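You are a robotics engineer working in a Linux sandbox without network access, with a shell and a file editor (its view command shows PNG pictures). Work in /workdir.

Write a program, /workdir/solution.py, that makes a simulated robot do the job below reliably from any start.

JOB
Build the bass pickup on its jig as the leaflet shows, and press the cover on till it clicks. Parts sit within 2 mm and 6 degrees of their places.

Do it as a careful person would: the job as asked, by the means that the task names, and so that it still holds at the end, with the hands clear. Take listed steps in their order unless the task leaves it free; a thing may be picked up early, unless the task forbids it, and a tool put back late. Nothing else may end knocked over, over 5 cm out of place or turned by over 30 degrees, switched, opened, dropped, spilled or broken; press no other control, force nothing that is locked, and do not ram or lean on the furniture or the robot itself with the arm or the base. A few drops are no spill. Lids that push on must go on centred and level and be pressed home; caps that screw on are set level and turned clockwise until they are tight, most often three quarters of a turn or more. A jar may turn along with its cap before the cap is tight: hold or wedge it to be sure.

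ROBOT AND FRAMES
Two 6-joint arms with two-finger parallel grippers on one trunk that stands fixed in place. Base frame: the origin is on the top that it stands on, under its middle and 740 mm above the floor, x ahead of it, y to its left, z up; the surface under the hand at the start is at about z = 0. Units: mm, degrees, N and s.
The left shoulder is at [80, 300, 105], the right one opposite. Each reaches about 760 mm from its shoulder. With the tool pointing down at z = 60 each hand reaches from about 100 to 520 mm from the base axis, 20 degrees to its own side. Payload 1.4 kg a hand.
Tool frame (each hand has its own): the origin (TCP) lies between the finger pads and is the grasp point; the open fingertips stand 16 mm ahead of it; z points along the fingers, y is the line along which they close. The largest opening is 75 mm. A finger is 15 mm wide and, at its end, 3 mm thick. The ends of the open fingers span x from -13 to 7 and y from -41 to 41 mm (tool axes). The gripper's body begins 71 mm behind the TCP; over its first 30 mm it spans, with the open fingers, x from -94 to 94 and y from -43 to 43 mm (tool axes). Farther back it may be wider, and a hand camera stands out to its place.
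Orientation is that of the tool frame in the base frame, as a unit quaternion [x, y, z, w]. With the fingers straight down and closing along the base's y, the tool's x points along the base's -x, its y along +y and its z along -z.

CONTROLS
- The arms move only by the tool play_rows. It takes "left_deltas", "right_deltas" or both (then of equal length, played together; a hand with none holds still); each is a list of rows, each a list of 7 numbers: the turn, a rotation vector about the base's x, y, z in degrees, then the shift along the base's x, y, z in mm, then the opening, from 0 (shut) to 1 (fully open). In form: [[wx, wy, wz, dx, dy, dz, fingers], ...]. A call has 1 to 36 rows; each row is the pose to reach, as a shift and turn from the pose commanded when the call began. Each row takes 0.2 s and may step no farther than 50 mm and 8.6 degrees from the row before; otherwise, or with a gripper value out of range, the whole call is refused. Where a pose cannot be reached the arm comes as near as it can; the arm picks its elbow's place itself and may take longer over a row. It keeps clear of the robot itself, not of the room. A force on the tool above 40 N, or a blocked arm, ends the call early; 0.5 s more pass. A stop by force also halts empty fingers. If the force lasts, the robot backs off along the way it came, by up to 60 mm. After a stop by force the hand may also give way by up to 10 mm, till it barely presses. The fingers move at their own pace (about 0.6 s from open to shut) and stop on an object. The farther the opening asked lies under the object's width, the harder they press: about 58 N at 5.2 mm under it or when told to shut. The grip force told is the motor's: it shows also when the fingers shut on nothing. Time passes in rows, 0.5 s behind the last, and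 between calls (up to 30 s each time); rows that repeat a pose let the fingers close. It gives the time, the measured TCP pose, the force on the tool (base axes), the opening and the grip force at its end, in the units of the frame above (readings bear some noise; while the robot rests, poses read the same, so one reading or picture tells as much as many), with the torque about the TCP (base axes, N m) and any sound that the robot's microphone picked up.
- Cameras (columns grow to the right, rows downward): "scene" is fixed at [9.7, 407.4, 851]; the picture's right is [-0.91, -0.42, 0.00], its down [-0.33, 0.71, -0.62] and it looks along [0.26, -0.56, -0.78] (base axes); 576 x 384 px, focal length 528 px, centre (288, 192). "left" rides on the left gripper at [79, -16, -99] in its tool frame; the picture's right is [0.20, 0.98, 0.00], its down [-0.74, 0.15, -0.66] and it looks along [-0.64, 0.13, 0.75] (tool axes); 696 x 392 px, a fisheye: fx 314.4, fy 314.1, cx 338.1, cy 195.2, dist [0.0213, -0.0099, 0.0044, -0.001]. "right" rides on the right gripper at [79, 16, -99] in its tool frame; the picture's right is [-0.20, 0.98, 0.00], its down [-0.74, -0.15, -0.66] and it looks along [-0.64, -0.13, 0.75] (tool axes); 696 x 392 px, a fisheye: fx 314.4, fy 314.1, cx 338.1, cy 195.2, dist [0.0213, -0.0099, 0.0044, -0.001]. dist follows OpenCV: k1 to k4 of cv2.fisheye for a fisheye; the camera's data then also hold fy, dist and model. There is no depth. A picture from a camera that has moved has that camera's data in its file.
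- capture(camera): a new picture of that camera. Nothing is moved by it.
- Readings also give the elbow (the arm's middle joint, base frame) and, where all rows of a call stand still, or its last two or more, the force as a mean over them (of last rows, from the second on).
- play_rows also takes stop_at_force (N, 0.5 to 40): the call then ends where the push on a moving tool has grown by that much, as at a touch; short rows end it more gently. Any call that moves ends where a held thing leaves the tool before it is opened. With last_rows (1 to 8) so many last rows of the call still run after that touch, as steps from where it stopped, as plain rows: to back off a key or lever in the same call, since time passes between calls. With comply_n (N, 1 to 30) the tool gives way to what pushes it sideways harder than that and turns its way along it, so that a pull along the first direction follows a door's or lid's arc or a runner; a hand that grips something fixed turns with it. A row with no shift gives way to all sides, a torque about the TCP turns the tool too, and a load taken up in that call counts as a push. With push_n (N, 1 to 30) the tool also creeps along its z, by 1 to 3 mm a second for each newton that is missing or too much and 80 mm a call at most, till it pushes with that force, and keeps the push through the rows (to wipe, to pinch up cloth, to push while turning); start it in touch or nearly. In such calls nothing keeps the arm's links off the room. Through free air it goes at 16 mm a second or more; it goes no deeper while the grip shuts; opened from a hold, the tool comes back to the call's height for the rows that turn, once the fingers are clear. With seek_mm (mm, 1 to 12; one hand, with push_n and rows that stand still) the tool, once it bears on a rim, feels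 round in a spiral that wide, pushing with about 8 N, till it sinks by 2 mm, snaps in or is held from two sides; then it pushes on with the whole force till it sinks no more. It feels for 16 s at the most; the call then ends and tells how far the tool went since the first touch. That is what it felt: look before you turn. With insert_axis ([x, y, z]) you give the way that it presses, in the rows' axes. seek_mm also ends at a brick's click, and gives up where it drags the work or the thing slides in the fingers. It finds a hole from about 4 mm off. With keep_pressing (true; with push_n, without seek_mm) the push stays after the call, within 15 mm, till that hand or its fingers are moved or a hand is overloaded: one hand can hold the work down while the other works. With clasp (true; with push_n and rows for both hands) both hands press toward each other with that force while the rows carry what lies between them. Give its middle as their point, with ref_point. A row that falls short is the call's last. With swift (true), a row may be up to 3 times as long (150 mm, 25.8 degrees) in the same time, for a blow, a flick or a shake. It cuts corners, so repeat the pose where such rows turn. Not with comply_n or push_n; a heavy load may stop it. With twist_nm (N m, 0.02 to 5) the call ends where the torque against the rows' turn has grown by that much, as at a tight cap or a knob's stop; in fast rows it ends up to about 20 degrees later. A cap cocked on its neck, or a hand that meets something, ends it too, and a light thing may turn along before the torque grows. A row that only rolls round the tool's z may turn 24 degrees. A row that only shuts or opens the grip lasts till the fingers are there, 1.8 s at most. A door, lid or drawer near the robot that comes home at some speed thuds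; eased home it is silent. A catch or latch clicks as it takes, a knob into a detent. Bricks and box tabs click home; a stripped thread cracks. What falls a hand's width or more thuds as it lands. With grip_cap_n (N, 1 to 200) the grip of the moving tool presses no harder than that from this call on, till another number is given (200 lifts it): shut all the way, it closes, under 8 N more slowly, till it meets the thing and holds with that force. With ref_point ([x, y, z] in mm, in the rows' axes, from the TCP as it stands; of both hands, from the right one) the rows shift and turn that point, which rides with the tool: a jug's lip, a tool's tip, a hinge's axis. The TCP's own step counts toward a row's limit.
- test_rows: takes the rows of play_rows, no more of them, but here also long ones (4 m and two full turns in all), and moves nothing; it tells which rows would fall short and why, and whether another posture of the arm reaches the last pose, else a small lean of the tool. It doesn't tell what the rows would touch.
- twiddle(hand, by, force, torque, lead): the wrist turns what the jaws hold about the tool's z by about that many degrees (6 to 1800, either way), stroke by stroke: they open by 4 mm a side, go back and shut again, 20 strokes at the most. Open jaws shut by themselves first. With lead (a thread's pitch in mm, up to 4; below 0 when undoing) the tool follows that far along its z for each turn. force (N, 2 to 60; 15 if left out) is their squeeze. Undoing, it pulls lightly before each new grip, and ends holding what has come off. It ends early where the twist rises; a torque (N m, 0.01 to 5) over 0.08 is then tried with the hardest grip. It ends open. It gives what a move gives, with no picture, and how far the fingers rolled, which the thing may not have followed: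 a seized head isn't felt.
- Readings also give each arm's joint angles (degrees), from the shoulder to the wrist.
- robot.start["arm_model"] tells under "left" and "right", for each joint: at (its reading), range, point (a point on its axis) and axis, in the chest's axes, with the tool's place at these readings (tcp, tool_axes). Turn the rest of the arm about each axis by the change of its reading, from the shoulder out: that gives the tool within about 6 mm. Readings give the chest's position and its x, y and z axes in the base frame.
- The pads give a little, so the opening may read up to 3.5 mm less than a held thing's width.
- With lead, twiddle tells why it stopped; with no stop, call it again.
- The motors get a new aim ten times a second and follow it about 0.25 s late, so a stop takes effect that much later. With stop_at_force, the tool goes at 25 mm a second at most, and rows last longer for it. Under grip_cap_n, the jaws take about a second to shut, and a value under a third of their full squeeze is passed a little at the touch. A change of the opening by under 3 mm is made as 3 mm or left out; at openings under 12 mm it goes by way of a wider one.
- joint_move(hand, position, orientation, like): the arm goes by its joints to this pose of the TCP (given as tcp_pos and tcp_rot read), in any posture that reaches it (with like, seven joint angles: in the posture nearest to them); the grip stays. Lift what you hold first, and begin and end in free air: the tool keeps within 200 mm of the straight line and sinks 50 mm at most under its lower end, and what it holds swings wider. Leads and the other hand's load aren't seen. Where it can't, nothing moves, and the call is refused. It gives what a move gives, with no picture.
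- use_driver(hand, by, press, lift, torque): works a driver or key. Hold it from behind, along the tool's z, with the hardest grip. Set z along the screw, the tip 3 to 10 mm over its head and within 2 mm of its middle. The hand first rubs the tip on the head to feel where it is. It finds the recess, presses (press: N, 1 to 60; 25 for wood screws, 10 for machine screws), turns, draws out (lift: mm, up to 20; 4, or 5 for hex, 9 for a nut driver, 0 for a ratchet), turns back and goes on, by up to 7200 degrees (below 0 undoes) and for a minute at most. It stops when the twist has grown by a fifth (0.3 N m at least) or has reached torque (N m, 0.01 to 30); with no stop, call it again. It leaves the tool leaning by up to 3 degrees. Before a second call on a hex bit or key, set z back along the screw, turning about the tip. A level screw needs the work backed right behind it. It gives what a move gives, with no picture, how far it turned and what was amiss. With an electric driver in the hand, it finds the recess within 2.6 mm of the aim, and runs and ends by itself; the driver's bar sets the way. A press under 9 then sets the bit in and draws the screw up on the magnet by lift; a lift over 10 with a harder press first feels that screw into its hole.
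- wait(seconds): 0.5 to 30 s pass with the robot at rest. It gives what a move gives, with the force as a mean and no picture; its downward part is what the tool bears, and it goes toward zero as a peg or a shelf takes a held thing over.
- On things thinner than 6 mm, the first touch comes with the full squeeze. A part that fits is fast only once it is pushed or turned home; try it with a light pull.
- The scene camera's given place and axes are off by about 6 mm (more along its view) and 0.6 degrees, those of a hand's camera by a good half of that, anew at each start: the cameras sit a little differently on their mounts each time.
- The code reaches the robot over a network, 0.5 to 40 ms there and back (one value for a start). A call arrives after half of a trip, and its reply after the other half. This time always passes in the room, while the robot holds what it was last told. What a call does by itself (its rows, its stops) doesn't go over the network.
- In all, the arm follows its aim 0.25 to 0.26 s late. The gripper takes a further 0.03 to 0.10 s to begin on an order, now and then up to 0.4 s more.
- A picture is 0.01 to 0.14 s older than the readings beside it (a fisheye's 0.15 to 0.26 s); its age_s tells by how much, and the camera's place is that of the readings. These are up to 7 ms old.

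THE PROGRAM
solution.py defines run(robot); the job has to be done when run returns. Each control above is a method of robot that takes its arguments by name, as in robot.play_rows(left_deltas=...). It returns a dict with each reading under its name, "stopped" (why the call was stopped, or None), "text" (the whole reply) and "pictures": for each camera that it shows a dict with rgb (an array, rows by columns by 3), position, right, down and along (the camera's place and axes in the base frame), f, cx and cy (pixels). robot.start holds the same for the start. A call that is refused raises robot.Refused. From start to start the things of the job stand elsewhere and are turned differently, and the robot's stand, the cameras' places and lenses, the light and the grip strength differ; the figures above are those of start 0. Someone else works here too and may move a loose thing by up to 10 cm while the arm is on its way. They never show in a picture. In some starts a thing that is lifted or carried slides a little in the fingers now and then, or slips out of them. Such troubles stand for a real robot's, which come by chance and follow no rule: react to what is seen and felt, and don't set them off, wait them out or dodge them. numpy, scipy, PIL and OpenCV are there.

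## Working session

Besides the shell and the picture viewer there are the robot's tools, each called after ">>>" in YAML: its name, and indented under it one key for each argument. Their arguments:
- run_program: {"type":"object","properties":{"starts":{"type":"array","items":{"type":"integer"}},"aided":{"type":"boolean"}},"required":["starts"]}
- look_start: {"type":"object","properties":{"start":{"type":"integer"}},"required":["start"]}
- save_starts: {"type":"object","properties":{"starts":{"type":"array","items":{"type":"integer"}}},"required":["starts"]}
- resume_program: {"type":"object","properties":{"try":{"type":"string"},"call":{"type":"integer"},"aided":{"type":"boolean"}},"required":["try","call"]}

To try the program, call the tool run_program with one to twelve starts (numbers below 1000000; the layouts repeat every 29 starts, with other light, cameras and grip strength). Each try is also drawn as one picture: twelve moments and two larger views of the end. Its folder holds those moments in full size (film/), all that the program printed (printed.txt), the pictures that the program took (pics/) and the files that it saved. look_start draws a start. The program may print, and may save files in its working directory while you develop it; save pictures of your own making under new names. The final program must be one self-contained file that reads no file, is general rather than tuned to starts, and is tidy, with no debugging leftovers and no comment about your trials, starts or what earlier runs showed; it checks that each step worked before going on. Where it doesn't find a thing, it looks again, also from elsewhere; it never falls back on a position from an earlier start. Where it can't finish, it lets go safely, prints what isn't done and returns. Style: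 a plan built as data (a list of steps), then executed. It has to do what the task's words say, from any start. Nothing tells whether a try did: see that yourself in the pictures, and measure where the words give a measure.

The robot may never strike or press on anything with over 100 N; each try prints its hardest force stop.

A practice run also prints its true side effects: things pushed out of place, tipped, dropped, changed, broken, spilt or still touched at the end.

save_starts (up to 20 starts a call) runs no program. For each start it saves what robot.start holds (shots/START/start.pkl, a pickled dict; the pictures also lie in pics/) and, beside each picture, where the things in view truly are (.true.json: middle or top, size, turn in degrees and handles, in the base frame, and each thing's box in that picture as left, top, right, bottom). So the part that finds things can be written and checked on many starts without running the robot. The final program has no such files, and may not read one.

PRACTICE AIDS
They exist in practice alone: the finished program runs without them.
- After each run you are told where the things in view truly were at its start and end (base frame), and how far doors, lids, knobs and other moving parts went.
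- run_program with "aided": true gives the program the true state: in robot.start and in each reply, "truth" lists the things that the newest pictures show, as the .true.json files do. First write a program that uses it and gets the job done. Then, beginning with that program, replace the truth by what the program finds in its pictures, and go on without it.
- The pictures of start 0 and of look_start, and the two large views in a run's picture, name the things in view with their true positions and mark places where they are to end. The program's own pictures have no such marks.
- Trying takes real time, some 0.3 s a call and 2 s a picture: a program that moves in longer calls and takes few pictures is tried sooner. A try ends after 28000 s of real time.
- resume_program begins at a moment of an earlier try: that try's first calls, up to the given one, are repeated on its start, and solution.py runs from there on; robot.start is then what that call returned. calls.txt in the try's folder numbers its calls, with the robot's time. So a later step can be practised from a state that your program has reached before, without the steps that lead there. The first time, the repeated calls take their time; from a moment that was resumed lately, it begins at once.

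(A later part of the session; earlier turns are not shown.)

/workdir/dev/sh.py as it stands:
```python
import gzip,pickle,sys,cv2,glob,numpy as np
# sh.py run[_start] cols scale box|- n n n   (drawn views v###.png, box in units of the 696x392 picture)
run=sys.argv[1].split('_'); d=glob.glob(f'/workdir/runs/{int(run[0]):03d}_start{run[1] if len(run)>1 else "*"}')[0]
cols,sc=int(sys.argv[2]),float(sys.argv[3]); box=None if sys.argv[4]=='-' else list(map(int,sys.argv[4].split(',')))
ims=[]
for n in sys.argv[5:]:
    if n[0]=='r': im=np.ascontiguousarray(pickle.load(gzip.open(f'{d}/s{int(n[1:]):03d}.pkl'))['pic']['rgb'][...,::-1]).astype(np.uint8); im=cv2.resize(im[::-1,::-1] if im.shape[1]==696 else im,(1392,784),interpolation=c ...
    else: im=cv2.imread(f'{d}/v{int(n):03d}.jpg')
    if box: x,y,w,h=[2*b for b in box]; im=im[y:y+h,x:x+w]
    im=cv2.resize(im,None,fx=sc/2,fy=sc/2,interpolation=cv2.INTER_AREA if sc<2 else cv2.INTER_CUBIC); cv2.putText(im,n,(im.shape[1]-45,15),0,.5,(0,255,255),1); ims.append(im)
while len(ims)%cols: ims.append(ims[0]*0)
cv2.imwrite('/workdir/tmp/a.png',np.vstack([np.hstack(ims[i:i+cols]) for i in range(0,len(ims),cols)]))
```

```bash
cd /workdir && cat src/50_bench.py
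```

```text
# ---------------------------------------------------------------- the things on the bench

@dataclass(eq=False)
class Kind:
    name: str
    shape: Shape
    colours: tuple
    count: int = 1      # of how many such things track is kept
    fixed: bool = False
    tip: float = 0      # the height of the fingertips over its foot when it is held
    entry: float = 0    # the height over its seat at which it first meets the work
    rest: float = 0     # the height over its seat down to which the hand can bring it
    force: float = 30   # of the grip, in N
    fallen: object = None    # the kind that stands for it when it has fallen and lies any way up


JIG = Kind("jig", jig_shape(), (PINE,), fixed=True)
STAND = Kind("stand", stand_shape(), (WALNUT,), fixed=True)
RACK = Kind("rack", rack_shape(), (WALNUT,), fixed=True)
PLATE = Kind("base plate", plate_shape(), (BRASS, *BRIGHT), tip=0, entry=7, force=45)
COVER = Kind("cover", cover_shape(), (BLACK,), tip=8, entry=19, rest=1.5, force=25)
FALLEN_COIL = Kind("fallen coil", coil_shape(fallen=True), (CREAM, STEEL, BRASS, *BRIGHT, *BROWN), count=0, force=25)
FALLEN_BAR = Kind("fallen bar", bar_shape(fallen=True), (SLATE, BLACK), count=0)
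COIL = Kind("coil", coil_shape(), (CREAM, *BRIGHT), count=2, tip=2.5, entry=9, force=25, fallen=FALLEN_COIL)
BAR = Kind("bar", bar_shape(), (SLATE,), tip=1.5, entry=3, fallen=FALLEN_BAR)
POLE = Kind("pole piece", pole_shape(), (STEEL, SLATE, GLINT), count=12, tip=14, entry=18.2, rest=8)
KINDS = [JIG, STAND, RACK, PLATE, COVER, COIL, BAR, POLE, FALLEN_COIL, FALLEN_BAR]

LYING = flat(z=POLE.shape.size[0] / 2) @ pose(rot((0, np.pi / 2, 0))) @ flat(z=-POLE.shape.size[2] / 2)
UPENDED = flat(z=POLE.shape.size[2]) @ DOWN
ROBOT = [prism(104, 104, 52, 0, 60), prism(80, 80, 40, 0, 500),
         *(prism(84, 84, 42, 0, 140, (60, y)) for y in (-300, 300))]
FIT_ERROR = spread(.08, .06)


def upright(kind):
    return next(k for k in KINDS if kind in (k, k.fallen))


def resting(shape, R):
    """The pose of a shape that is turned by R and has its middle over the origin and its lowest corner at zero."""
    return pose(R, UP * (np.abs(R[2]) @ shape.size) / 2) @ flat(z=-shape.size[2] / 2)


class Thing:
    """Its pose T is in the base frame, or in the tool frame of the arm that holds it."""

    def __init__(self, kind, T):
        self.kind, self.T = kind, T
        self.holder, self.seen, self.fit = None, None, None
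        self.built = self.sits = False    # it has been put in its seat; it has been seen to sit there
        self.hits = self.misses = 0

    def shift(self, correction):
        self.T = self.T @ step_of(correction)

    @property
    def shape(self):
        return self.kind.shape

    @property
    def middle(self):
        return apply(self.T, UP * self.shape.size[2] / 2)

    @property
    def points(self):
        return apply(self.T, self.shape.edges[:, :3])

    @property
    def solids(self):
        return moved(self.shape.solids, self.T)

    @property
    def loose(self):
        return not (self.kind.fixed or self.built or self.holder)

    @property
    def lying(self):
        return self.kind is POLE and bool(tilt(self.T) > 45)

    @property
    def fallen(self):
        return self.shape.two_faced

    def breadth(self, held):
        """Its size between the fingers when it has this pose in the tool frame."""
        if self.kind is PLATE and abs(apply(inv(held), TIP)[0]) > POST_X - 8:
            return 2 * (POST_Y + POST_R)
        across = np.abs(held[1, :3])
        return across[1:] @ self.shape.size[1:] if self.fallen else self.shape.size[across.argmax()]

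    def play(self, turn, shift):
        """The covariance of a twist about level axes or, if it is held, about the tool's between the fingertips."""
        into = adjoint(inv(self.T) @ pose(p=.75 * TIP if self.holder else self.T[:3, 3]))
        return into @ spread(turn, shift) @ into.T

    def slide(self):
        """The covariance of a slide in the fingers, which goes mostly downward."""
        down = np.r_[0, 0, 0, (self.holder.tool @ self.T)[2, :3]]
        share = .3 if self.kind is POLE else 1
        return self.play((1, 5, 1), (2, .2, 2)) * share ** 2 + np.outer(down, down) * 2 ** 2


class Ground:
    """A map of where the bare mat, or a known thing on it, has been seen."""
    CELL, CORNER = 4, np.array([-100, -720])

    def __init__(self):
        self.bare, self.covered = np.zeros((2, 210, 360), np.uint8)
        xy = np.indices(self.bare.shape).transpose(1, 2, 0) * self.CELL + self.CORNER
        self.points = np.dstack([xy, np.zeros(self.bare.shape, int)])
        self.depth, self.wall = np.zeros((2, *self.bare.shape))

    def cells(self, points):
        cells = ((points[:, :2] - self.CORNER) / self.CELL).round().astype(int)
        return np.clip(cells, 0, np.subtract(self.bare.shape, 1))

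    def note(self, view, camera, things):
        ahead = apply(inv(camera), self.points)
        near = np.linalg.norm(ahead, axis=2) < 2.2 * camera[2, 3]
        uv = view.pixels(ahead[near])
        self.bare[near] |= view.inside(uv) & (view.colour_at(uv) == MAT)
        for thing in things:
            cv2.fillConvexPoly(self.covered, cv2.convexHull(self.cells(thing.points)[:, ::-1].astype(np.int32)), 1)
        self.depth = cv2.distanceTransform(1 - (self.bare | self.covered), cv2.DIST_L2, 5).clip(0, 500) * self.CELL

    def find_walls(self, beyond):
        """Wide unknown things beyond this x, such as a leaflet, are taken to rise steeply behind their near edge."""
        _, labels = cv2.connectedComponents((self.depth > 12).astype(np.uint8))
        wide = cv2.dilate(np.isin(labels, labels[self.depth > 70]).astype(np.uint8), np.ones((7, 7), np.uint8))
        x = self.points[..., 0]
        edge = np.maximum.accumulate(np.where(wide & (self.depth > 0) & (x > beyond), -np.inf, x))
        self.wall = cv2.dilate(x - edge, np.ones((1, 9), np.uint8))

    def wall_room(self, points):
        """How far the points may go on toward the walls, up to 12 mm."""
        behind = [self.wall[tuple(self.cells(points + (ahead, 0, 0)).T)] for ahead in (0, 4, 8, 12)]
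        return 4 * np.all(3.5 * np.array(behind) <= np.maximum(points[:, 2], 0), 1).sum() - 4

    def room(self, points):
        """The room between the points and unknown things. The wider such a thing is, the higher it may rise."""
        height = 2 * np.maximum(self.depth[tuple(self.cells(points).T)] - 10, 0)
        return min((points[:, 2] - height).min() + 1, self.wall_room(points) / 4)

    def open_places(self, radius):
        return self.points[::2, ::2][cv2.distanceTransform(self.bare, cv2.DIST_L2, 5)[::2, ::2] * self.CELL > radius]


def on_plane(rays, eye, z):
    return (eye + rays * (z - eye[2]) / rays[:, 2:])[:, :2]


def box_round(points):
    """The centre and the sides of the smallest rectangle round the points, and the direction of its length."""
    centre, sides, angle = cv2.minAreaRect(points.astype(np.float32))
    return centre, sides, angle + 90 * (sides[1] > sides[0])


class Bench:
    """Keeps track of the things, from the pictures that it is given."""

    def __init__(self, known):
        self.known, self.things, self.ground = known, [], Ground()
        self.mistakes = []    # things that turned out to be something else
        self.lost = []        # the kinds that had to be searched for, and so may have fallen

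    def all(self, *kinds):
        return [t for t in self.things if t.kind in kinds]

    def held(self, arm):
        return next((t for t in self.things if t.holder is arm), None)

    def add(self, thing, cov):
        self.known.join(thing, cov)
        self.things.append(thing)

    def forget(self, thing):
        self.known.leave(thing)
        self.things.remove(thing)

    def dismiss(self, thing):
        self.mistakes.append(thing)
        if thing in self.things:
            self.forget(thing)

    def clearance(self, tool, width, without=None):
        """The room, up to 3 mm, round a hand with its fingers this far open. Room below the hand counts 3 mm more."""
        tool = raised(tool, 3)
        points, solids = apply(tool, hand_points(width)), moved(hand_solids(width), tool)
        room = min(self.ground.room(points), gap(points, ROBOT))
        for thing in self.things:
            near = np.linalg.norm(thing.middle[:2] - tool[:2, 3]) < 170 + thing.shape.size[0] / 2
            if near and not thing.holder and thing is not without:
                room = min(room, gap(points, thing.solids), gap(thing.points, solids))
        return room

    def floor(self, point):
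        """The height of the fixed or built things at a place."""
        heights = np.arange(60, 0, -.1)
        column = np.c_[np.tile(point[:2], (len(heights), 1)), heights]
        inside = np.zeros(len(heights), bool)
        for thing in self.things:
            if thing.kind.fixed or thing.built:
                for s in thing.solids:
                    inside |= (column @ s[:, :3].T <= s[:, 3]).all(1)
        return heights[inside].max(initial=0)

    def floats(self, thing, slack):
        """Whether a fallen thing would be farther than this from all that it could rest on, or sunk in the mat."""
        if not thing.fallen:
            return False
        lowest = thing.points[:, 2].min()
        solids = [s for t in self.things if t is not thing and not t.holder for s in t.solids]
        return lowest < -slack or min(lowest, gap(thing.points, solids)) > slack

    def reinstate(self, thing):
        """A fallen thing that turns out to lie level, on either face, is an ordinary one again."""
        flip = np.eye(4) if tilt(thing.T) < 90 else flat(z=thing.shape.size[2]) @ DOWN
        self.known.change(thing.slot, adjoint(inv(flip)) @ self.known.select(thing.slot), spread(.5, .5))
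        thing.T, thing.kind = thing.T @ flip, upright(thing.kind)

    # ---- what handling tells

    def attach(self, thing, arm):
        """The fingers have shut on the thing, which centres it between the pads and turns it square to them."""
        thing.T, thing.holder = inv(arm.tool) @ thing.T, arm
        self.known.change(thing.slot, self.known.select(thing.slot) - adjoint(inv(thing.T)) @ arm.tool_errors(),
                          thing.play((8, .5, 6), (.25, 4, .25)))
        for _ in range(2):
            across, middle = thing.T[1, :3], UP * thing.shape.size[2] / 2
            axes = np.eye(3)[[2] if thing.kind is POLE and abs(across[2]) < .7 else np.abs(across) < .7]
            rows = np.vstack([np.r_[np.cross(middle, across), across], np.c_[np.cross(axes, across), 0 * axes]])
            self.known.measure(rows @ self.known.select(thing.slot), -np.r_[thing.middle[1], axes @ across],
                               np.diag([.5] + [1 * DEG] * len(axes)) ** 2)

    def carried_errors(self, thing):
        return self.known.select(thing.slot) + adjoint(inv(thing.T)) @ thing.holder.tool_errors()

    def detach(self, thing):
        self.known.change(thing.slot, self.carried_errors(thing), spread(.7, (.5, .5, 1.2)))
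        thing.T, thing.holder = thing.holder.tool @ thing.T, None

    def touch(self, thing, base, higher):
        """The held thing bears on the base, which shows that it is so much higher over it than was thought."""
        self.known.loosen(thing.slot, thing.play((.1, .5, .1), (.7, .05, .7)))
        from_base = adjoint(inv(thing.holder.tool @ thing.T) @ base.T)
        G = self.carried_errors(thing) - from_base @ self.known.select(base.slot)
        self.known.measure(G[5:], [higher], np.eye(1) * .4 ** 2)

    def tie(self, thing, base, place, noise):
        """The thing sits at a place on another."""
        self.known.change(thing.slot, adjoint(inv(place)) @ self.known.select(base.slot), noise)
        thing.T = base.T @ place

    # ---- following known things

    def relative(self, thing, arm):
        """The thing's pose in the arm's camera, and its twist as a linear function of the filter's errors."""
        C = inv(arm.mount if thing.holder else arm.camera) @ thing.T
        camera = arm.mount_errors() + (0 if thing.holder else adjoint(inv(arm.mount)) @ arm.tool_errors())
        return C, self.known.select(thing.slot) - adjoint(inv(C)) @ camera

    def blockers(self, arm, C, shape, but=None):
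        """The solids that may hide a shape at C, in the camera's frame."""
        from_tool, from_base = inv(arm.mount), inv(arm.camera)
        solids = moved(hand_solids(arm.width + 1), from_tool)
        for other in self.things:
            if other is not but and other.holder in (None, arm):
                D = (from_tool if other.holder else from_base) @ other.T
                span = sum(np.linalg.norm(s.size * (.5, .5, 1)) / np.linalg.norm(P[:3, 3])
                           for s, P in ((shape, C), (other.shape, D)))
                if np.linalg.norm(unit(C[:3, 3]) - unit(D[:3, 3])) < 1.2 * span:
                    solids += moved(other.shape.solids, D)
        return solids

    def calibrate(self, arm, view):
        """Finds where the camera sits on the hand from the outline of the open fingers."""
        C = inv(arm.mount)
        G = -adjoint(inv(C)) @ arm.mount_errors()
        cov = self.known.of(G) + spread(.2, .15)
        fit = Fit(view, fingers_shape(arm.width), C).run(cov)
        if fit.share > .6:
            self.known.learn(G, cov, twist_of(inv(C) @ fit.C), fit.information)
        return fit.share > .6

    def track(self, thing, arm, view):
        """Looks for a thing where it is expected. Gives True if it is there, False if not, None if it can't tell."""
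        C, G = self.relative(thing, arm)
        distance, cov = np.linalg.norm(C[:3, 3]), self.known.of(G) + FIT_ERROR
        sure = np.sqrt(np.trace(cov[3:, 3:])) < (9 if thing.kind is POLE else 14)
        if C[2, 3] < 0 or distance > (380 if thing.kind is POLE else 500) or thing.kind is POLE and not sure:
            return None
        blockers = self.blockers(arm, C, thing.shape, thing)
        fit = Fit(view, thing.shape, C, blockers)
        if len(fit.points) < 12 or fit.exposed < (.4 if thing.loose else .15):
            return None
        slot, noise = thing.slot, thing.play((.1, .3, .1), (.15, .05, .15)) * bool(thing.holder)
        fit.run(cov + noise)
        if fit.share < .85 and not sure:
            fit = Fit(view, thing.shape, C, blockers).scour(cov)
        elif fit.share < .85 and not thing.sits and (thing.kind.fixed or distance < 300):
            where, far = self.surprise(thing, arm, view)
            other = Fit(view, thing.shape, C, blockers).run(cov + G[:, where] @ far @ G[:, where].T)
            if other.share > max(fit.share + .15, .8 if thing.kind.fixed else .7):
                fit, slot, noise = other, where, far
        thing.fit = fit
        least, points = (.8, 40) if not sure else (.45 if thing.lying else .55, 12)
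        if fit.share < least or len(fit.points) < points or fit.coloured((MAT,), 0) > .6:
            return False if sure and fit.exposed > .5 and distance < 380 else None
        if thing.kind is POLE and thing.loose and fit.coloured((*BROWN, BRASS, GLARE), 0) > .6:
            return None    # the grain of wood can pass for its outline
        self.known.loosen(slot, noise)
        self.known.learn(G, self.known.of(G) + FIT_ERROR, twist_of(inv(C) @ fit.C), fit.information)
        return True

    def plugs(self, thing, arm, view):
        """Whether the picture shows the bright end of this pole piece, and not the dark of an empty hole."""
        C = inv(arm.camera) @ thing.T
        fit = Fit(view, thing.shape, C, self.blockers(arm, C, thing.shape, thing))
        return fit.coloured(POLE.colours + (CREAM, GLARE), 0, brightness=.1) > .6

    def surprise(self, thing, arm, view):
        """What is to blame if a thing isn't quite where it is expected: a slot of the filter, and its added doubt."""
        if thing.kind.fixed and not any(t.seen and t.kind.fixed and t.fit.view is view for t in self.things):
            return arm.slot[arm.HERE], spread(.6, 4)
        lean, rise = (8, 4) if thing.fallen else (.5, .3)
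        return thing.slot, thing.slide() if thing.holder else thing.play((lean, lean, 5), (4, 4, rise))

    def review(self, arm, view):
        """Updates the things in the picture, and forgets those that aren't there or are listed twice."""
        def order(thing):
            return thing.holder is not arm, KINDS.index(thing.kind), np.linalg.norm(thing.middle - arm.tool[:3, 3])
        for thing in sorted((t for t in self.things if t.holder in (None, arm)), key=order):
            if thing.built and thing.kind is POLE:
                continue
            thing.seen = self.track(thing, arm, view)
            if thing.seen:
                thing.hits, thing.misses = thing.hits + 1, 0
            thing.misses += thing.seen is False
            if thing.holder or thing.built:
                continue
            gone = thing.seen is False and thing.loose and thing.fit.coloured((MAT,), 0) > .6
            twice = any(t is not thing and t.loose and t.hits >= thing.hits and
                        np.linalg.norm(t.middle - thing.middle) < 7 for t in self.all(thing.kind))
            missed = thing.misses >= (min(thing.hits, 4) if thing.loose else thing.hits)
            if gone or twice or missed or thing.hits > 1 and self.floats(thing, 7):
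                self.forget(thing)
            elif thing.fallen and thing.hits > 1 and abs(thing.T[2, 2]) > np.cos(5 * DEG):
                self.reinstate(thing)

    # ---- finding new things

    def unexplained(self, arm, view):
        """The colours of the picture, with the known things painted over where they show their own."""
        colours = view.colours.copy()
        for thing in (t for t in self.things if not t.holder):
            ahead, inside = apply(inv(arm.camera), thing.points), np.zeros_like(colours)
            if ahead[:, 2].min() > 0:
                cv2.fillConvexPoly(inside, cv2.convexHull(view.pixels(ahead).round().astype(np.int32)), 1)
                own = (thing.kind.fallen or thing.kind).colours
                own = np.isin(colours, own + BROWN + (STEEL,) * (BLACK in own))
                colours[own & (cv2.dilate(inside, np.ones((5, 5), np.uint8)) > 0)] = MAT
        return colours

    def patches(self, arm, view, colours, trimmed=False):
        """The rays, in the base frame, of each patch of these colours that no known thing accounts for."""
        camera, mask = arm.camera, np.isin(self.unexplained(arm, view) if trimmed else view.colours, colours)
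        kernel = np.ones((4, 4) if STEEL in colours else (1, 1), np.uint8)
        mask = cv2.morphologyEx(mask.astype(np.uint8), cv2.MORPH_OPEN, kernel)
        count, labels, stats, _ = cv2.connectedComponentsWithStats(mask)
        taken = [s for t in self.things if not t.holder and set(t.kind.colours) & set(colours) for s in t.solids[:2]]
        hand = moved(hand_solids(arm.width) + [s for t in self.things if t.holder is arm for s in t.solids], arm.tool)
        for label in range(1, count):
            u, v, w, h, area = stats[label]
            if area < 25:
                continue
            uv = np.argwhere(labels[v:v + h, u:u + w] == label)[::1 + area // 500, ::-1] + (u, v)
            rays = view.rays(uv) @ camera[:3, :3].T
            rays = rays[view.inside(uv) & (rays[:, 2] < -.25)]
            ground = camera[:3, 3] - rays * camera[2, 3] / rays[:, 2:]
            free = ~hidden(ground, camera[:3, 3], hand, 2.5)
            if free.sum() >= 20 and (trimmed or hidden(ground[free], camera[:3, 3], taken, 2).mean() < .6):
                yield rays[free]

    def guesses(self, kind, rays, eye):
        """Poses in which a thing of this kind would make such a patch, each with its doubt in tilt and height."""
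        length, width, height = kind.shape.size
        mid = {COIL: height, BAR: 14, PLATE: 6, JIG: 7}.get(kind, height / 2)
        centre, sides, angle = box_round(on_plane(rays, eye, mid))
        slant = np.linalg.norm(centre - eye[:2]) / eye[2]
        smear = 12 + slant * (20 if kind in (PLATE, STAND) else height)
        if np.linalg.norm(np.r_[centre, 0] - eye) > (380 if kind is POLE else 480):
            return
        if kind is POLE:
            if 7 < max(sides) < 22 + smear and 4 < min(sides) < 26:
                angle += 180 * (apply(inv(flat(*centre, 0, angle)), eye)[0] < 0)
                feet = [flat(*on_plane(rays, eye, level + mid).mean(0), 0, angle) for level in (0, 9, 17)]
                levels = {self.floor(apply(foot, (0, aside, 0))) for foot in feet for aside in (-5, 5)}
                z, rise = np.mean(list(levels)), .1 if levels == {0} else 1 + 1.5 * len(levels)
                for shown in (mid, height - 3) if z else (mid,):    # against wood, only its top may stand out
                    yield flat(*on_plane(rays, eye, z + shown).mean(0), z), .05, rise
                for along in (0, 3.5, 7):
                    yield flat(*on_plane(rays, eye, z + .8 * width).mean(0), z, angle) @ flat(along) @ LYING, .05, rise
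        elif .75 * length < max(sides) < 1.1 * length + smear and .6 * width < min(sides) < 1.1 * width + smear:
            if kind is PLATE:
                yield flat(*centre, 4, angle), 7, 6
            elif kind is BAR:
                yield flat(*centre, 9, angle), 1.5, 6
            else:
                z = 0 if kind.fixed else max(self.floor(p) for p in cv2.boxPoints((centre, (length, width), angle)))
                for turn in (0, 90, 180, 270) if kind is STAND else (0,):
                    yield flat(*centre, z / 2, angle + turn), *((6, 6) if z else (.05, .1))

    def tumbles(self, kind, rays, eye):
        """Like guesses, for a part that has fallen and may lean on something."""
        length, width, height = kind.shape.size
        points = on_plane(rays, eye, 18)
        _, sides, _ = box_round(points)
        if not (.7 * length < max(sides) < 1.7 * length and 4 < min(sides) < width + height + 22):
            return
        floors = {0, *map(self.floor, points[::len(points) // 12])}
        rolls = (0, -40, 40, -80, 80) if kind.shape.two_faced else (0, -18, 18)
        leaning = itertools.product(np.arange(0, max(floors) + 3, 10), rolls, (0, -17, 17), [(9, 6)])
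        level = itertools.product(floors, (0, 90) if kind.shape.two_faced else [0], [0], [(.5, .7)])
        for floor, roll, pitch, doubts in itertools.chain(level, leaning):
            T = flat(z=floor) @ resting(kind.shape, rot((0, pitch * DEG, 0)) @ rot((roll * DEG, 0, 0)))
            centre, _, angle = box_round(on_plane(rays, eye, Thing(kind, T).middle[2]))
            if np.linalg.norm(np.r_[centre, 0] - eye) < 330:
                yield flat(*centre, 0, angle) @ T, *doubts

    def attempt(self, kind, T, lean, rise, arm, view):
        """Fits a guess. Gives the fit and the guess's covariance."""
        prior = Thing(kind, T).play((lean, lean, 30), (40, 40, rise))
        C = inv(arm.camera) @ T
        G = adjoint(inv(C)) @ (arm.mount_errors() + adjoint(inv(arm.mount)) @ arm.tool_errors())
        ray, off = unit(inv(C)[:3, 3]), 1.5 + kind.shape.size[0] / 35
        patch = block_diag(np.outer(T[2, :3], T[2, :3]) / ((6 if kind is POLE else 4) * DEG) ** 2,
                           (np.eye(3) - np.outer(ray, ray)) / off ** 2)
        cov = self.known.of(G) + prior + FIT_ERROR
        fit = Fit(view, kind.shape, C, self.blockers(arm, C, kind.shape))
        fit.search(np.linalg.inv(np.linalg.inv(cov) + patch))
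        fit.refine(C, cov, (4, 3, 2, 1.5, 1.5))
        return fit, prior

    def merit(self, kind, fit, patch, lying):
        """Above zero if the edges fit and the thing has its colour, fills the patch and stands free."""
        least = .5 if lying and kind in self.lost else .8 if kind.shape.two_faced else .7
        if fit.share < least or fit.exposed < (.6 if kind is POLE else .45) or fit.coloured(kind.colours, .5) < .5:
            return 0
        if lying:
            axis = fit.view.colour_at(fit.view.pixels(apply(fit.C, np.outer(np.linspace(2, 20, 10), UP))))
            if np.mean(np.isin(axis, (STEEL, GLINT)) + .6 * (axis == SLATE)) < .75:
                return 0
        uv, normals, _ = fit.image()
        outside = uv + 6 * normals
        outside = outside[~fit.covers(fit.view.rays(outside))]
        known = hidden(900 * fit.view.rays(outside), np.zeros(3), fit.blockers, -1)
        filled = fit.covers(patch).mean()
        ground = np.isin(fit.view.colour_at(outside), (MAT,) if kind.fixed or kind is POLE else (MAT, WALNUT))
        free = (known | ground).sum() > (.8 if lying else .55) * len(outside)
        return fit.share + filled if free and filled > .7 else 0

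    def discover(self, arm, view):
        """Adds the missing things that the picture shows."""
        for kind in self.lost:
            if kind is not POLE and len(self.all(kind, kind.fallen)) < kind.count:
                kind = kind.fallen or kind
                self.detect(kind, self.patches(arm, view, kind.colours, trimmed=True), self.tumbles, arm, view)
        for kind in KINDS:
            if len(self.all(kind)) < kind.count:
                self.detect(kind, self.patches(arm, view, kind.colours), self.guesses, arm, view)

    def detect(self, kind, patches, guesses, arm, view):
        for rays in list(patches):
            best = 0, None
            for T, lean, rise in guesses(kind, rays, arm.camera[:3, 3]):
                fit, prior = self.attempt(kind, T, lean, rise, arm, view)
                merit = self.merit(kind, fit, rays @ arm.camera[:3, :3], kind is POLE and tilt(T) > 45) - lean / 100
                if merit > best[0] and not self.floats(Thing(kind, arm.camera @ fit.C), 10):
                    best = merit, (fit, T, prior)
            if best[1] and not (kind.fixed and self.all(kind)):
                self.admit(kind, *best[1], arm)

    def admit(self, kind, fit, guess, prior, arm):
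        middle = Thing(kind, arm.camera @ fit.C).middle
        solids = ROBOT + [t.solids[0] for t in self.things if not t.holder]
        behind_wall = self.ground.wall_room(middle[None] * (1, 1, 0) + 40 * UP) < 0
        if behind_wall or gap(middle[None], solids) < 3 * (kind is POLE):
            return
        if sum(t.kind is kind and np.linalg.norm(t.middle - middle) < 15 for t in self.mistakes) > 1:
            return
        thing = Thing(kind, guess)
        self.add(thing, prior)
        C, G = self.relative(thing, arm)
        self.known.learn(G, self.known.of(G) + FIT_ERROR, twist_of(inv(C) @ fit.C), fit.information)
        thing.hits, thing.seen, thing.fit = 1, True, fit
```

```bash
cd /workdir && cat src/20_shapes.py
```

```text
# ---------------------------------------------------------------- shapes: origin under the middle, x along the length

# What is known of an edge: nothing, or its inside is lighter, darker, redder, yellower or of another hue.
ANY, LIGHT, DARK, WARM, YELLOW, HUE = range(6)
CORNERS = [(i, j) for i in (-1, 1) for j in (-1, 1)]


def rounded(lx, ly, r, n, centre=(0, 0)):
    """Points and normals round a rectangle with round corners; n counts them per long side, short side and corner."""
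    points, normals = [], []
    for k, signs in enumerate(((1, 1), (-1, 1), (-1, -1), (1, -1))):
        c = np.array([lx / 2 - r, ly / 2 - r]) * signs
        for a in (k + (np.arange(n[2]) + .5) / max(n[2], 1)) * np.pi / 2:
            normals.append([np.cos(a), np.sin(a)])
            points.append(c + r * np.array(normals[-1]))
        out = np.array([np.cos((k + 1) * np.pi / 2), np.sin((k + 1) * np.pi / 2)])
        end = c * ((-1, 1) if k % 2 == 0 else (1, -1))
        for t in (np.arange(n[k % 2]) + .5) / max(n[k % 2], 1):
            points.append(c + t * (end - c) + r * out)
            normals.append(out)
    return np.array(points) + centre, np.array(normals)


class Shape:
    """The edges that a thing shows, the solids that it fills and some points of its plain surface."""

    def __init__(self, size=(0, 0, 0), two_faced=False):
        self.size, self.two_faced = np.array(size, float), two_faced
        self.edges = np.zeros((0, 12))    # point, direction, outward direction, kind, facing, weight
        self.flanks = np.zeros((0, 6))    # of upright cylinders: x, y, z, radius, kind, weight
        self.solids, self.skin = [], np.zeros((0, 3))

    def add(self, points, along, out, kind, facing=0, weight=1.):
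        """Facing is 1 for edges that count only on the camera's side, -1 on the far side, 2 if seen from above."""
        rest = [np.broadcast_to(v, points.shape) for v in (along, out, (kind, facing, weight))]
        self.edges = np.vstack([self.edges, np.hstack([points, *rest])])

    def level(self, points, normals, z, kind, facing=0, weight=1.):
        out = np.c_[normals, np.zeros(len(points))]
        self.add(np.c_[points, np.full(len(points), z)], np.cross(UP, out), out, kind, facing, weight)

    def block(self, lx, ly, r, z0, z1, n, near, far, foot=None, centre=(0, 0), keep=None):
        points, normals = rounded(lx, ly, r, n, centre)
        if keep:
            points, normals = points[keep(*points.T)], normals[keep(*points.T)]
        for z, kind, facing, weight in ((z1, near, 1, 1), (z1, far, -1, 1), (z0, foot, 1, .5)):
            if kind is not None:
                self.level(points, normals, z, kind, facing, weight)
        self.solids.append(prism(lx, ly, r, z0, z1, centre))

    def ring(self, x, y, z, r, kind, n=3, weight=1.):
        self.level(*rounded(2 * r, 2 * r, r, (0, 0, n), (x, y)), z, kind, 2 * self.two_faced, weight)

    def flank(self, x, y, r, z0, z1, kind, n, weight=1.):
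        rows = [(x, y, z, r, kind, weight) for z in z0 + (np.arange(n) + .5) / n * (z1 - z0)]
        self.flanks = np.vstack([self.flanks, rows])

    def pin(self, x, y, r, z0, z1):
        self.flank(x, y, r, z0, z1, ANY, 3, .5)
        self.solids.append(prism(2 * r, 2 * r, r, z0, z1, (x, y)))

    def paint(self, xs, ys, z):
        self.skin = np.vstack([self.skin, list(itertools.product(xs, ys, [z]))])

    def outline(self, eye):
        """The rows of edges as seen from the eye, and which of them count from there."""
        if self.two_faced and eye[2] < self.size[2] / 2:
            rows, counts = self.outline(eye * (1, 1, -1) + UP * self.size[2])
            rows[:, 2:9:3] = (self.size[2], 0, 0) - rows[:, 2:9:3]
            return rows, counts
        sight, facing = unit(eye - self.edges[:, :3]), self.edges[:, 10]
        side = np.sum(sight * self.edges[:, 6:9], 1)
        counts = np.select([facing == 2, facing == 1], [sight[:, 2] > .35, side > .12], facing * side >= 0)
        f = np.repeat(self.flanks, 2, 0)
        d = eye[:2] - f[:, :2]
        far = np.linalg.norm(d, axis=1)
        a = np.arctan2(d[:, 1], d[:, 0]) + (-1) ** np.arange(len(f)) * np.arccos(np.minimum(f[:, 3] / far, 1))
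        out = np.c_[np.cos(a), np.sin(a), 0 * a]
        sides = np.c_[f[:, :3] + out * f[:, 3:4], 0 * out + UP, out, f[:, 4], 0 * a, f[:, 5]]
        return np.vstack([self.edges, sides]), np.r_[counts, far > 5 * f[:, 3]]


def jig_shape(lx=159.2, ly=79.1, h=8.6, pad_x=127.1, pad_y=40.9, top=19.3, screw_x=71, screw_y=31):
    s = Shape((lx, ly, top))
    s.block(lx, ly, 0, 0, h, (28, 14, 0), LIGHT, WARM)
    s.block(pad_x, pad_y, 0, h, top, (22, 8, 0), LIGHT, None, DARK)
    for i, j in CORNERS:
        s.ring(i * screw_x, j * screw_y, h, 3.3, ANY, 2, .5)
    for i in (-1, 1):
        s.pin(i * 56.5, 0, 1.9, top, 26)
    s.paint(np.linspace(-60, 60, 7), (-32, 32), h)
    s.paint(np.linspace(-45, 45, 5), (-10, 10), top)
    return s


def rack_shape(lx=149.7, ly=63.6, h=16):
    s = Shape((lx, ly, h))
    s.block(lx, ly, 0, 0, h, (24, 10, 0), LIGHT, WARM)
    for x, y in itertools.product((-51, -17, 17, 51), (-18, 18)):
        s.ring(x, y, h, 5.35, DARK, 2)
    s.paint((-68, -34, 0, 34, 68), (-22, -9, 9, 22), h)
    return s


def stand_shape(lx=124.5, ly=99.5, h=4.9, block_x=-27.5, block_lx=35.4, block_ly=75.5, top=16.9):
    s = Shape((lx, ly, h))
    s.block(lx, ly, 0, 0, h, (20, 16, 0), LIGHT, WARM)
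    s.block(block_lx, block_ly, 0, h, top, (6, 12, 0), LIGHT, None, DARK, (block_x, 0))
    s.solids.append(prism(12.5, 57, 0, h, 15, (47.5, 0)))
    for i in (-1, 1):
        s.ring(23, i * 43, h, 3.3, ANY, 2)
    s.paint((-54, 0, 15, 30), (-30, -10, 10, 30), h)
    s.paint((-36, -20), (-25, 0, 25), top)
    return s


POST_X, POST_Y, POST_R = 40.9, 15, 3.75    # the posts that carry the coils


def plate_shape(lx=101.8, ly=55.5, r=5.3, h=2.3, ears=127.9, ear_y=15.8, hole_x=56.5, seat=9.2):
    s = Shape((ears, ly, h))
    s.block(lx, ly, r, 0, h, (26, 14, 3), LIGHT, YELLOW, keep=lambda x, y: abs(y) > 10)
    s.block(ears, ear_y, 6, 0, h, (40, 1, 3), LIGHT, YELLOW, keep=lambda x, y: abs(x) > 53)
    for i in (-1, 1):
        s.ring(i * hole_x, 0, h, 2.2, DARK, 2)
    for x, y in np.multiply(CORNERS, (POST_X, POST_Y)):
        s.block(2 * POST_R, 2 * POST_R, POST_R, h, seat, (0, 0, 3), LIGHT, None, DARK, (x, y))
        s.flank(x, y, POST_R, h, seat, DARK, 2, .5)
        s.pin(x, y, 1.9, seat, 18)
    s.paint(np.linspace(-30, 30, 5), (-22, -5, 5, 22), h)
    s.paint((-48, 48), (-22, -6, 6, 22), h)
    return s


def bar_shape(fallen=False, lx=69.8, ly=18.7, h=6):
    s = Shape((lx, ly, h), fallen)
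    s.block(lx, ly, 0, 0, h, (22, 7, 0), *((ANY, ANY, ANY) if fallen else (LIGHT, ANY, DARK)))
    s.paint(np.linspace(-30, 30, 7), (-5, 0, 5), h / 2 if fallen else h)
    return s


def coil_shape(fallen=False, lx=94.9, ly=19, h=12, inner=9.5, outer=28.5, r=4.95, end=41, end_r=2.1):
    s = Shape((lx, ly, h), fallen)
    s.block(lx, ly, ly / 2, 0, h, (20, 0, 4), *((ANY, ANY, ANY) if fallen else (LIGHT, LIGHT)))
    for i in (-1, 1):
        s.ring(i * inner, 0, h, r, DARK)
        s.ring(i * outer, 0, h, r, DARK)
        s.ring(i * end, 0, h, end_r, DARK, 2)
    s.paint((-36, -19, 0, 19, 36), (-4, 0, 4), h / 2 if fallen else h)
    return s


def pole_shape(r=4.75, h=22.1, rim=4.05, bevel=.6):
    s = Shape((2 * r, 2 * r, h))
    for radius, z, facing, weight in ((rim, h, 0, 1.15), (r, bevel, 1, .5)):
        s.level(*rounded(2 * radius, 2 * radius, radius, (0, 0, 4)), z, HUE, facing, weight)
    s.solids.append(prism(2 * r, 2 * r, r, 0, h))
    s.flank(0, 0, r, 1, h - 1, HUE, 7, .7)
    s.paint((-1.3, 1.3), (-1.3, 1.3), h - 2)
    return s


def cover_shape(lx=101.9, ly=55.4, r=5.4, h=21.7, inner=9.5, outer=28.5, row=15, hole=5.4):
    s = Shape((lx, ly, h))
    s.block(lx, ly, r, 0, h, (24, 12, 3), ANY, DARK, DARK)
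    for x, y in itertools.product((-outer, -inner, inner, outer), (-row, row)):
        s.ring(x, y, h, hole, ANY, 2, .7)
    s.paint((-43, -19, 0, 19, 43), (-22, -4, 4, 22), h)
    return s


def fingers_shape(width):
    """The outline of the open fingers as their camera sees it, in the tool frame."""
    s = Shape()
    for side in (-1, 1):
        for a, b, out, n in (((-8.2, 0, 13.5), (-57, 2.5, -45), (0, -1, 0), 14),
                             ((7, 0, 16), (-8.2, 0, 13.5), (0, -1, 1), 4),
                             ((7.4, 2.9, 16), (7.6, 7.7, -11.9), (0, 1, 0), 8),
                             ((7.6, 7.7, -11.9), (7.8, 23.5, -50), (0, 1, 0), 12)):
            a, b = (np.add(p, (0, width / 2, 0)) * (1, side, 1) for p in (a, b))
            s.add(np.linspace(a, b, n + 4)[2:-2], unit(b - a), unit(out) * (1, side, 1), DARK)
    return s


OPEN = 75.
TIP = 16 * UP    # of the fingers, in the tool frame
# A finger's sections from its tip back: z, the x of its heel and its thickness.
FINGER_SECTIONS = ((16, -7, 3), (-12, -33, 7.7), (-38, -57, 18.5), (-50, -90, 23.5), (-72, -90, 23.5))
FINGER = [np.array([(x, y, z) for z, heel, thick in pair for x in (heel, 7.6) for y in (0, thick)], float)
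          for pair in itertools.pairwise(FINGER_SECTIONS)]
PALM = np.array(list(itertools.product((-90, 15), (-43, 43), (-105, -68))), float)
CAMERA = apply(pose(rot((0, -40 * DEG, 0)), (87, 0, -109)), list(itertools.product((-16, 16), (-33, 33), (-16, 16))))
FINGER_SOLIDS, PALM_SOLID = [hull(c) for c in FINGER], hull(PALM)


def hand_solids(width):
    """Fingers and palm in the tool frame."""
    return [s for side in (-1, 1)
            for s in moved(FINGER_SOLIDS, pose(np.diag([1., side, 1.]), (0, side * width / 2, 0)))] + [PALM_SOLID]


def hand_points(width):
    """Points all over the hand and its camera in the tool frame."""
    def filled(corners, *counts):
        grid = corners.reshape(2, 2, 2, 3)
        for axis, n in enumerate(counts):
            grid = np.linspace(grid.take(0, axis), grid.take(1, axis), n, axis=axis)
        return grid.reshape(-1, 3)
    finger = np.vstack([filled(c, n, 6, 2) for c, n in zip(FINGER, (8, 4, 3, 2))]) + (0, width / 2, 0)
    return np.vstack([finger, finger * (1, -1, 1), filled(PALM, 5, 5, 2), filled(CAMERA, 3, 4, 3)])
```

```bash
cd /workdir && python3 dev/sh.py 049_230 2 1 - 113 124 129 132 135 195 289 292
```

```text
(no output)
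```

View /workdir/tmp/a.png

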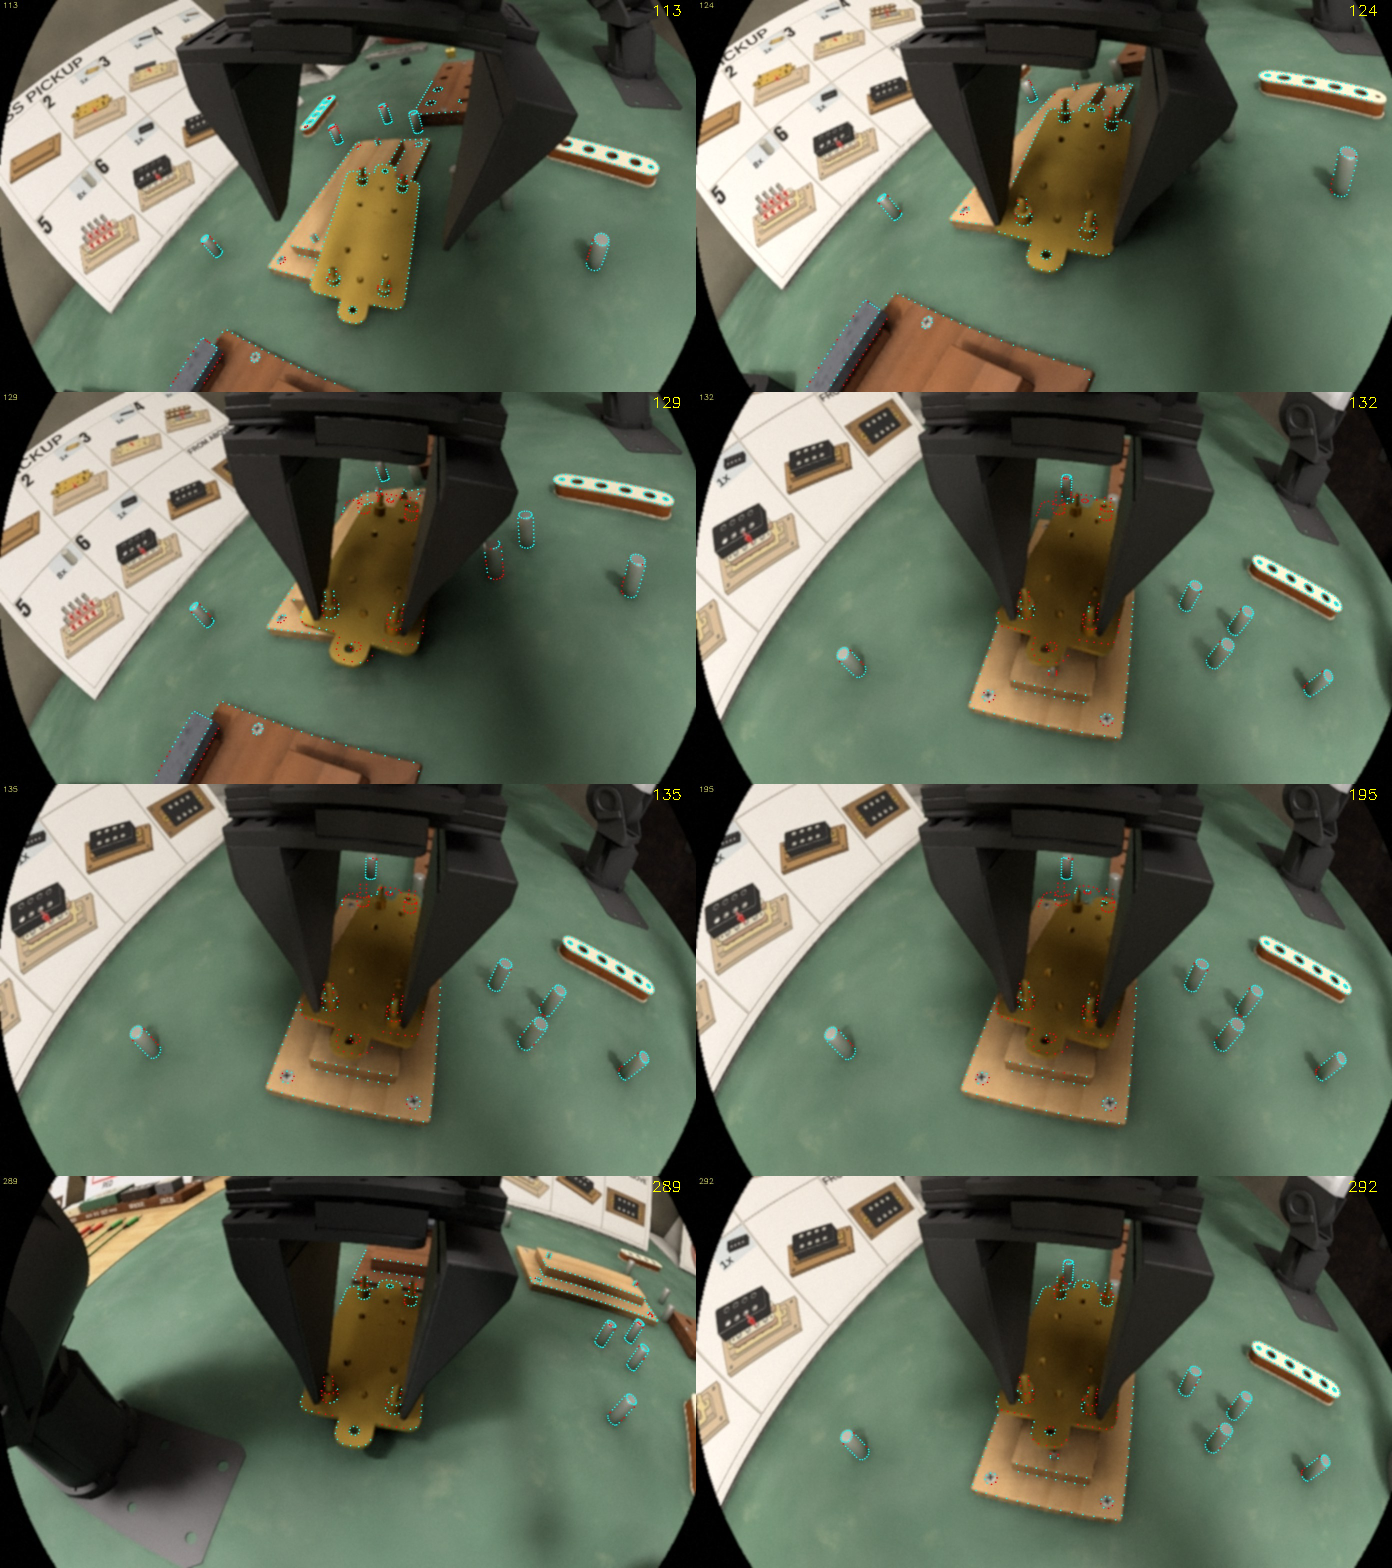

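```bash
cd /workdir && for d in runs/048_* runs/049_*; do echo "$d: $(grep -o '\*ba[0-9]*[!?]*\|TAKE base\|DROP\|held w [0-9.]* \[[^]]*\]' $d/dev.txt | tr '\n' ' ' | tr -s ' ')"; done; cat src/30_pictures.py | sed -n '/^class Fit/,$p'
```

```text
runs/048_start157: TAKE base *ba72 held w 36.5 [-1. 0.2 0.7 -0.2 0.2 -0.1] *ba88 *ba86 
runs/048_start211: held w 8.2 [-1.5 -0. 1.1 0.5 0.3 0.2] TAKE base *ba66 held w 36.5 [-0.6 -0.5 0.9 0.2 -0.7 -0.8] *ba70 *ba71 
runs/048_start215: TAKE base *ba81 held w 36.6 [-0.1 0.2 0.2 -0.1 -0.5 -0.3] *ba86 *ba89 
runs/048_start219: TAKE base *ba87 held w 36.6 [-0.7 -0.5 0.9 -0.2 0.6 0.1] *ba62 *ba60 
runs/048_start223: held w 8.3 [ 0.6 0.3 0.2 -0.2 0.1 -2. ] TAKE base *ba57 held w 36.4 [-1. 0.1 0.4 0. 0.2 0. ] *ba80 *ba75 
runs/048_start226: TAKE base *ba79 held w 36.5 [ 0.8 -0.2 0.8 -0.3 -0. -0.1] *ba80 *ba77 
runs/048_start229: TAKE base *ba75 held w 36.5 [ 0.9 0.4 0.6 -0.5 -0.6 0.9] *ba88 *ba85 
runs/048_start232: held w 8.3 [ 0.4 1. 1. 0.1 -0.1 1.1] TAKE base *ba78 held w 36.5 [ 0.4 0. -0.1 -0. 0.1 0.3] *ba89 *ba80 
runs/049_start224: held w 8.2 [-1.2 0.5 1.3 -0.4 -0.4 -1.9] TAKE base *ba83 held w 36.7 [-0.6 0.4 0.3 0.3 -0.4 -0.5] DROP TAKE base *ba89 held w 36.4 [-0.2 -0.7 0.4 0.1 -0.2 -1.1] *ba86 *ba88 
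runs/049_start225: held w 8.2 [-0.9 0.3 -0.4 0.3 -0. 10.6] TAKE base *ba77 held w 36.5 [ 0.1 0. -0.4 -0.2 -0.8 -0.1] DROP TAKE base *ba86 held w 36.5 [ 1.8 0.1 0.5 -0.1 -0.1 0.1] *ba78 *ba77 
runs/049_start227: held w 8.2 [ 0.3 0.1 2.4 0.1 -0. 0.2] held w 8.2 [-0.2 0.1 0.1 -0.1 -0.5 1.4] TAKE base *ba89 held w 36.7 [ 0. -0.1 1.4 -0. 0.5 -0.7] DROP TAKE base *ba90 held w 36.4 [-0.1 -0.5 0.7 0.1 0.2 -0.1] *ba66 *ba58 
runs/049_start228: TAKE base *ba94 held w 36.4 [-0.7 0.1 0.3 -0.2 -0.5 -0. ] DROP TAKE base *ba91 held w 36.4 [ 0.8 -0. 0.5 -0.1 0.1 0.2] *ba90 *ba85 
runs/049_start230: held w 8.2 [ 1. 0.5 2.1 0.1 -0.3 0. ] TAKE base *ba78 held w 36.3 [-1.6 2. 2.8 0.5 4.5 -3.5] DROP TAKE base *ba27! held w 36.3 [ 0.6 0. 1.4 -0. -0. 0. ] *ba14! *ba14! *ba16! *ba15! *ba16! *ba13! *ba16! *ba22! TAKE base *ba76 held w 36.6 [ 0.1 -0.4 0. -0.1 0. -0. ] *ba54! *ba51! 
runs/049_start231: TAKE base *ba85 held w 36.6 [ 0.2 0. 0.7 -0.4 -0.1 0.3] DROP TAKE base *ba69 held w 36.3 [-0.7 0.1 0.2 0.3 0. 0.1] *ba64 *ba66 
class Fit:
    """A shape at a pose C in the camera's frame, to be drawn onto the edges in the picture."""

    def __init__(self, view, shape, C, blockers=()):
        self.view, self.shape, self.blockers = view, shape, blockers
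        self.share, self.information = 0., np.zeros((6, 6))
        self.set(C)

    def in_sight(self, points, own=()):
        eye = inv(self.C)[:3, 3]
        seen = self.view.inside(self.view.pixels(apply(self.C, points)))
        seen[seen] = ~hidden(points[seen], eye, own, -.15)
        ahead = apply(self.C, points[seen] + 3 * unit(eye - points[seen]))
        seen[seen] = ~hidden(ahead, np.zeros(3), self.blockers, .8)
        return seen

    def set(self, C):
        self.C = C
        rows, counts = self.shape.outline(inv(C)[:3, 3])
        rows = rows[counts]
        seen = self.in_sight(rows[:, :3], self.shape.solids)
        self.exposed = seen.sum() / max(len(rows), 1)
        self.points, self.along, self.out = np.split(rows[seen, :9], 3, axis=1)
        self.kinds, self.weights = rows[seen, 9].astype(int), rows[seen, 11]

    def image(self):
        """Pixels of the edge points, their outward normals, and how a twist of the shape moves them along these."""
        def pixels(shift):
            return self.view.pixels(apply(self.C, self.points + .05 * shift))
        uv = pixels(0)
        normals = unit(pixels(self.along) - uv)[:, ::-1] * (1, -1)
        normals *= np.where(np.sum(normals * (pixels(self.out) - uv), 1) < 0, -1, 1)[:, None]
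        g = np.stack([np.sum((pixels(axis) - uv) * normals, 1) / .05 for axis in np.eye(3)], 1)
        return uv, normals, np.c_[np.cross(self.points, g), g]

    def search(self, cov):
        """Looks through the poses that the covariance allows, from coarse to fine."""
        dice = np.random.default_rng(0)
        while len(self.points) >= 8:
            _, normals, J = self.image()
            doubt = np.sqrt(np.mean(np.sum(J @ cov * J, 1)))
            if doubt < 1.3:
                return
            twists = dice.standard_normal((int(np.clip(150 * doubt, 300, 1500)), 6)) @ np.linalg.cholesky(cov).T * 1.3
            twists[0] = 0
            some = np.linspace(0, len(J) - 1, min(90, len(J))).astype(int)
            points = self.points[some] @ Rotation.from_rotvec(twists[:, :3]).as_matrix().transpose(0, 2, 1)
            uv = self.view.pixels(apply(self.C, points + twists[:, None, 3:]).astype(np.float32))
            g = cv2.remap(self.view.slope(1.2 if doubt < 3 else 2 if doubt < 7 else 3.5),
                          uv.astype(np.float32), None, cv2.INTER_LINEAR)
            nu, nv = normals[some].T
            light, warm = g[..., 0] * nu + g[..., 2] * nv, g[..., 1] * nu + g[..., 3] * nv
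            plain = light ** 2 + warm ** 2
            match = np.choose(self.kinds[some], [plain, np.minimum(light, 0) ** 2, np.maximum(light, 0) ** 2,
                                                 2 * np.minimum(warm, 0) ** 2, plain, plain + warm ** 2])
            score = match / ((g * g).sum(2) + 100) @ self.weights[some]
            self.set(self.C @ step_of(twists[score.argmax()]))
            cov = cov / 4

    def refine(self, expected, cov, reaches=(3, 2, 1.5, 1.5)):
        """Weighs the edges against the expected pose. A seventh unknown is how far bright areas bleed."""
        prior = np.linalg.inv(block_diag(cov, .25 ** 2))
        for reach in reaches:
            if len(self.points) < 8:
                return
            uv, normals, J = self.image()
            glaring = (self.kinds == YELLOW) & self.view.clipped[self.view.index(uv - 3 * normals)]
            kinds = np.where(glaring, LIGHT, self.kinds)
            J = np.c_[J, np.take([0, 1, -1, 1, 0, 0], kinds)]
            offset, strength = self.view.edges_near(uv, normals, kinds, reach)
            so_far, x = np.r_[twist_of(inv(expected) @ self.C), 0], np.zeros(7)
            for _ in range(5):
                misfit = offset - J @ x
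                w = self.weights * strength ** 2 / (strength ** 2 + 9) / (1 + (misfit / (.3 * reach)) ** 2) / .45 ** 2
                H = J.T * w @ J
                x = np.linalg.solve(H + prior, J.T @ (w * offset) - prior @ so_far)
            self.C = self.C @ step_of(x)
        self.good = (np.abs(misfit) < np.where(self.kinds == HUE, 1.3, .8)) & (strength > 1.5)
        self.share = self.weights @ self.good / self.weights.sum()
        self.information = H[:6, :6] - np.outer(H[:6, 6], H[:6, 6]) / (H[6, 6] + prior[6, 6])

    def run(self, cov):
        expected = self.C
        self.search(cov)
        self.refine(expected, cov)
        twist = twist_of(inv(expected) @ self.C)
        self.share *= twist @ np.linalg.solve(cov, twist) < 40
        return self

    def scour(self, cov):
        """Like run, for a very vague pose: the best of the fits from a grid of starts."""
        variances, axes = np.linalg.eigh(cov[3:, 3:])
        ways = cov[:, 3:] @ axes[:, 1:] / np.sqrt(variances[1:])
        starts = (self.C @ step_of(ways @ start) for start in itertools.product((0, -1, 1, -2.2, 2.2), repeat=2))
        fits = (Fit(self.view, self.shape, C, self.blockers).run(cov / 2.5) for C in starts)
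        best = max(fits, key=lambda fit: (fit.share - .6) * fit.weights.sum())
        best.refine(self.C, cov, (1.5,))
        return best

    def coloured(self, colours, unseen, brightness=0):
        """The share of the plain surface in sight that has one of these colours and at least this brightness."""
        skin = self.shape.skin[self.in_sight(self.shape.skin)]
        if not len(skin):
            return unseen
        at = self.view.index(self.view.pixels(apply(self.C, skin)))
        return np.mean(np.isin(self.view.colours[at], colours) & (self.view.light[at].mean(1) >= brightness))

    def covers(self, rays):
        """Which of these rays of the camera meet the shape."""
        return hidden(900 * rays, np.zeros(3), moved(self.shape.solids, self.C), 1)
```

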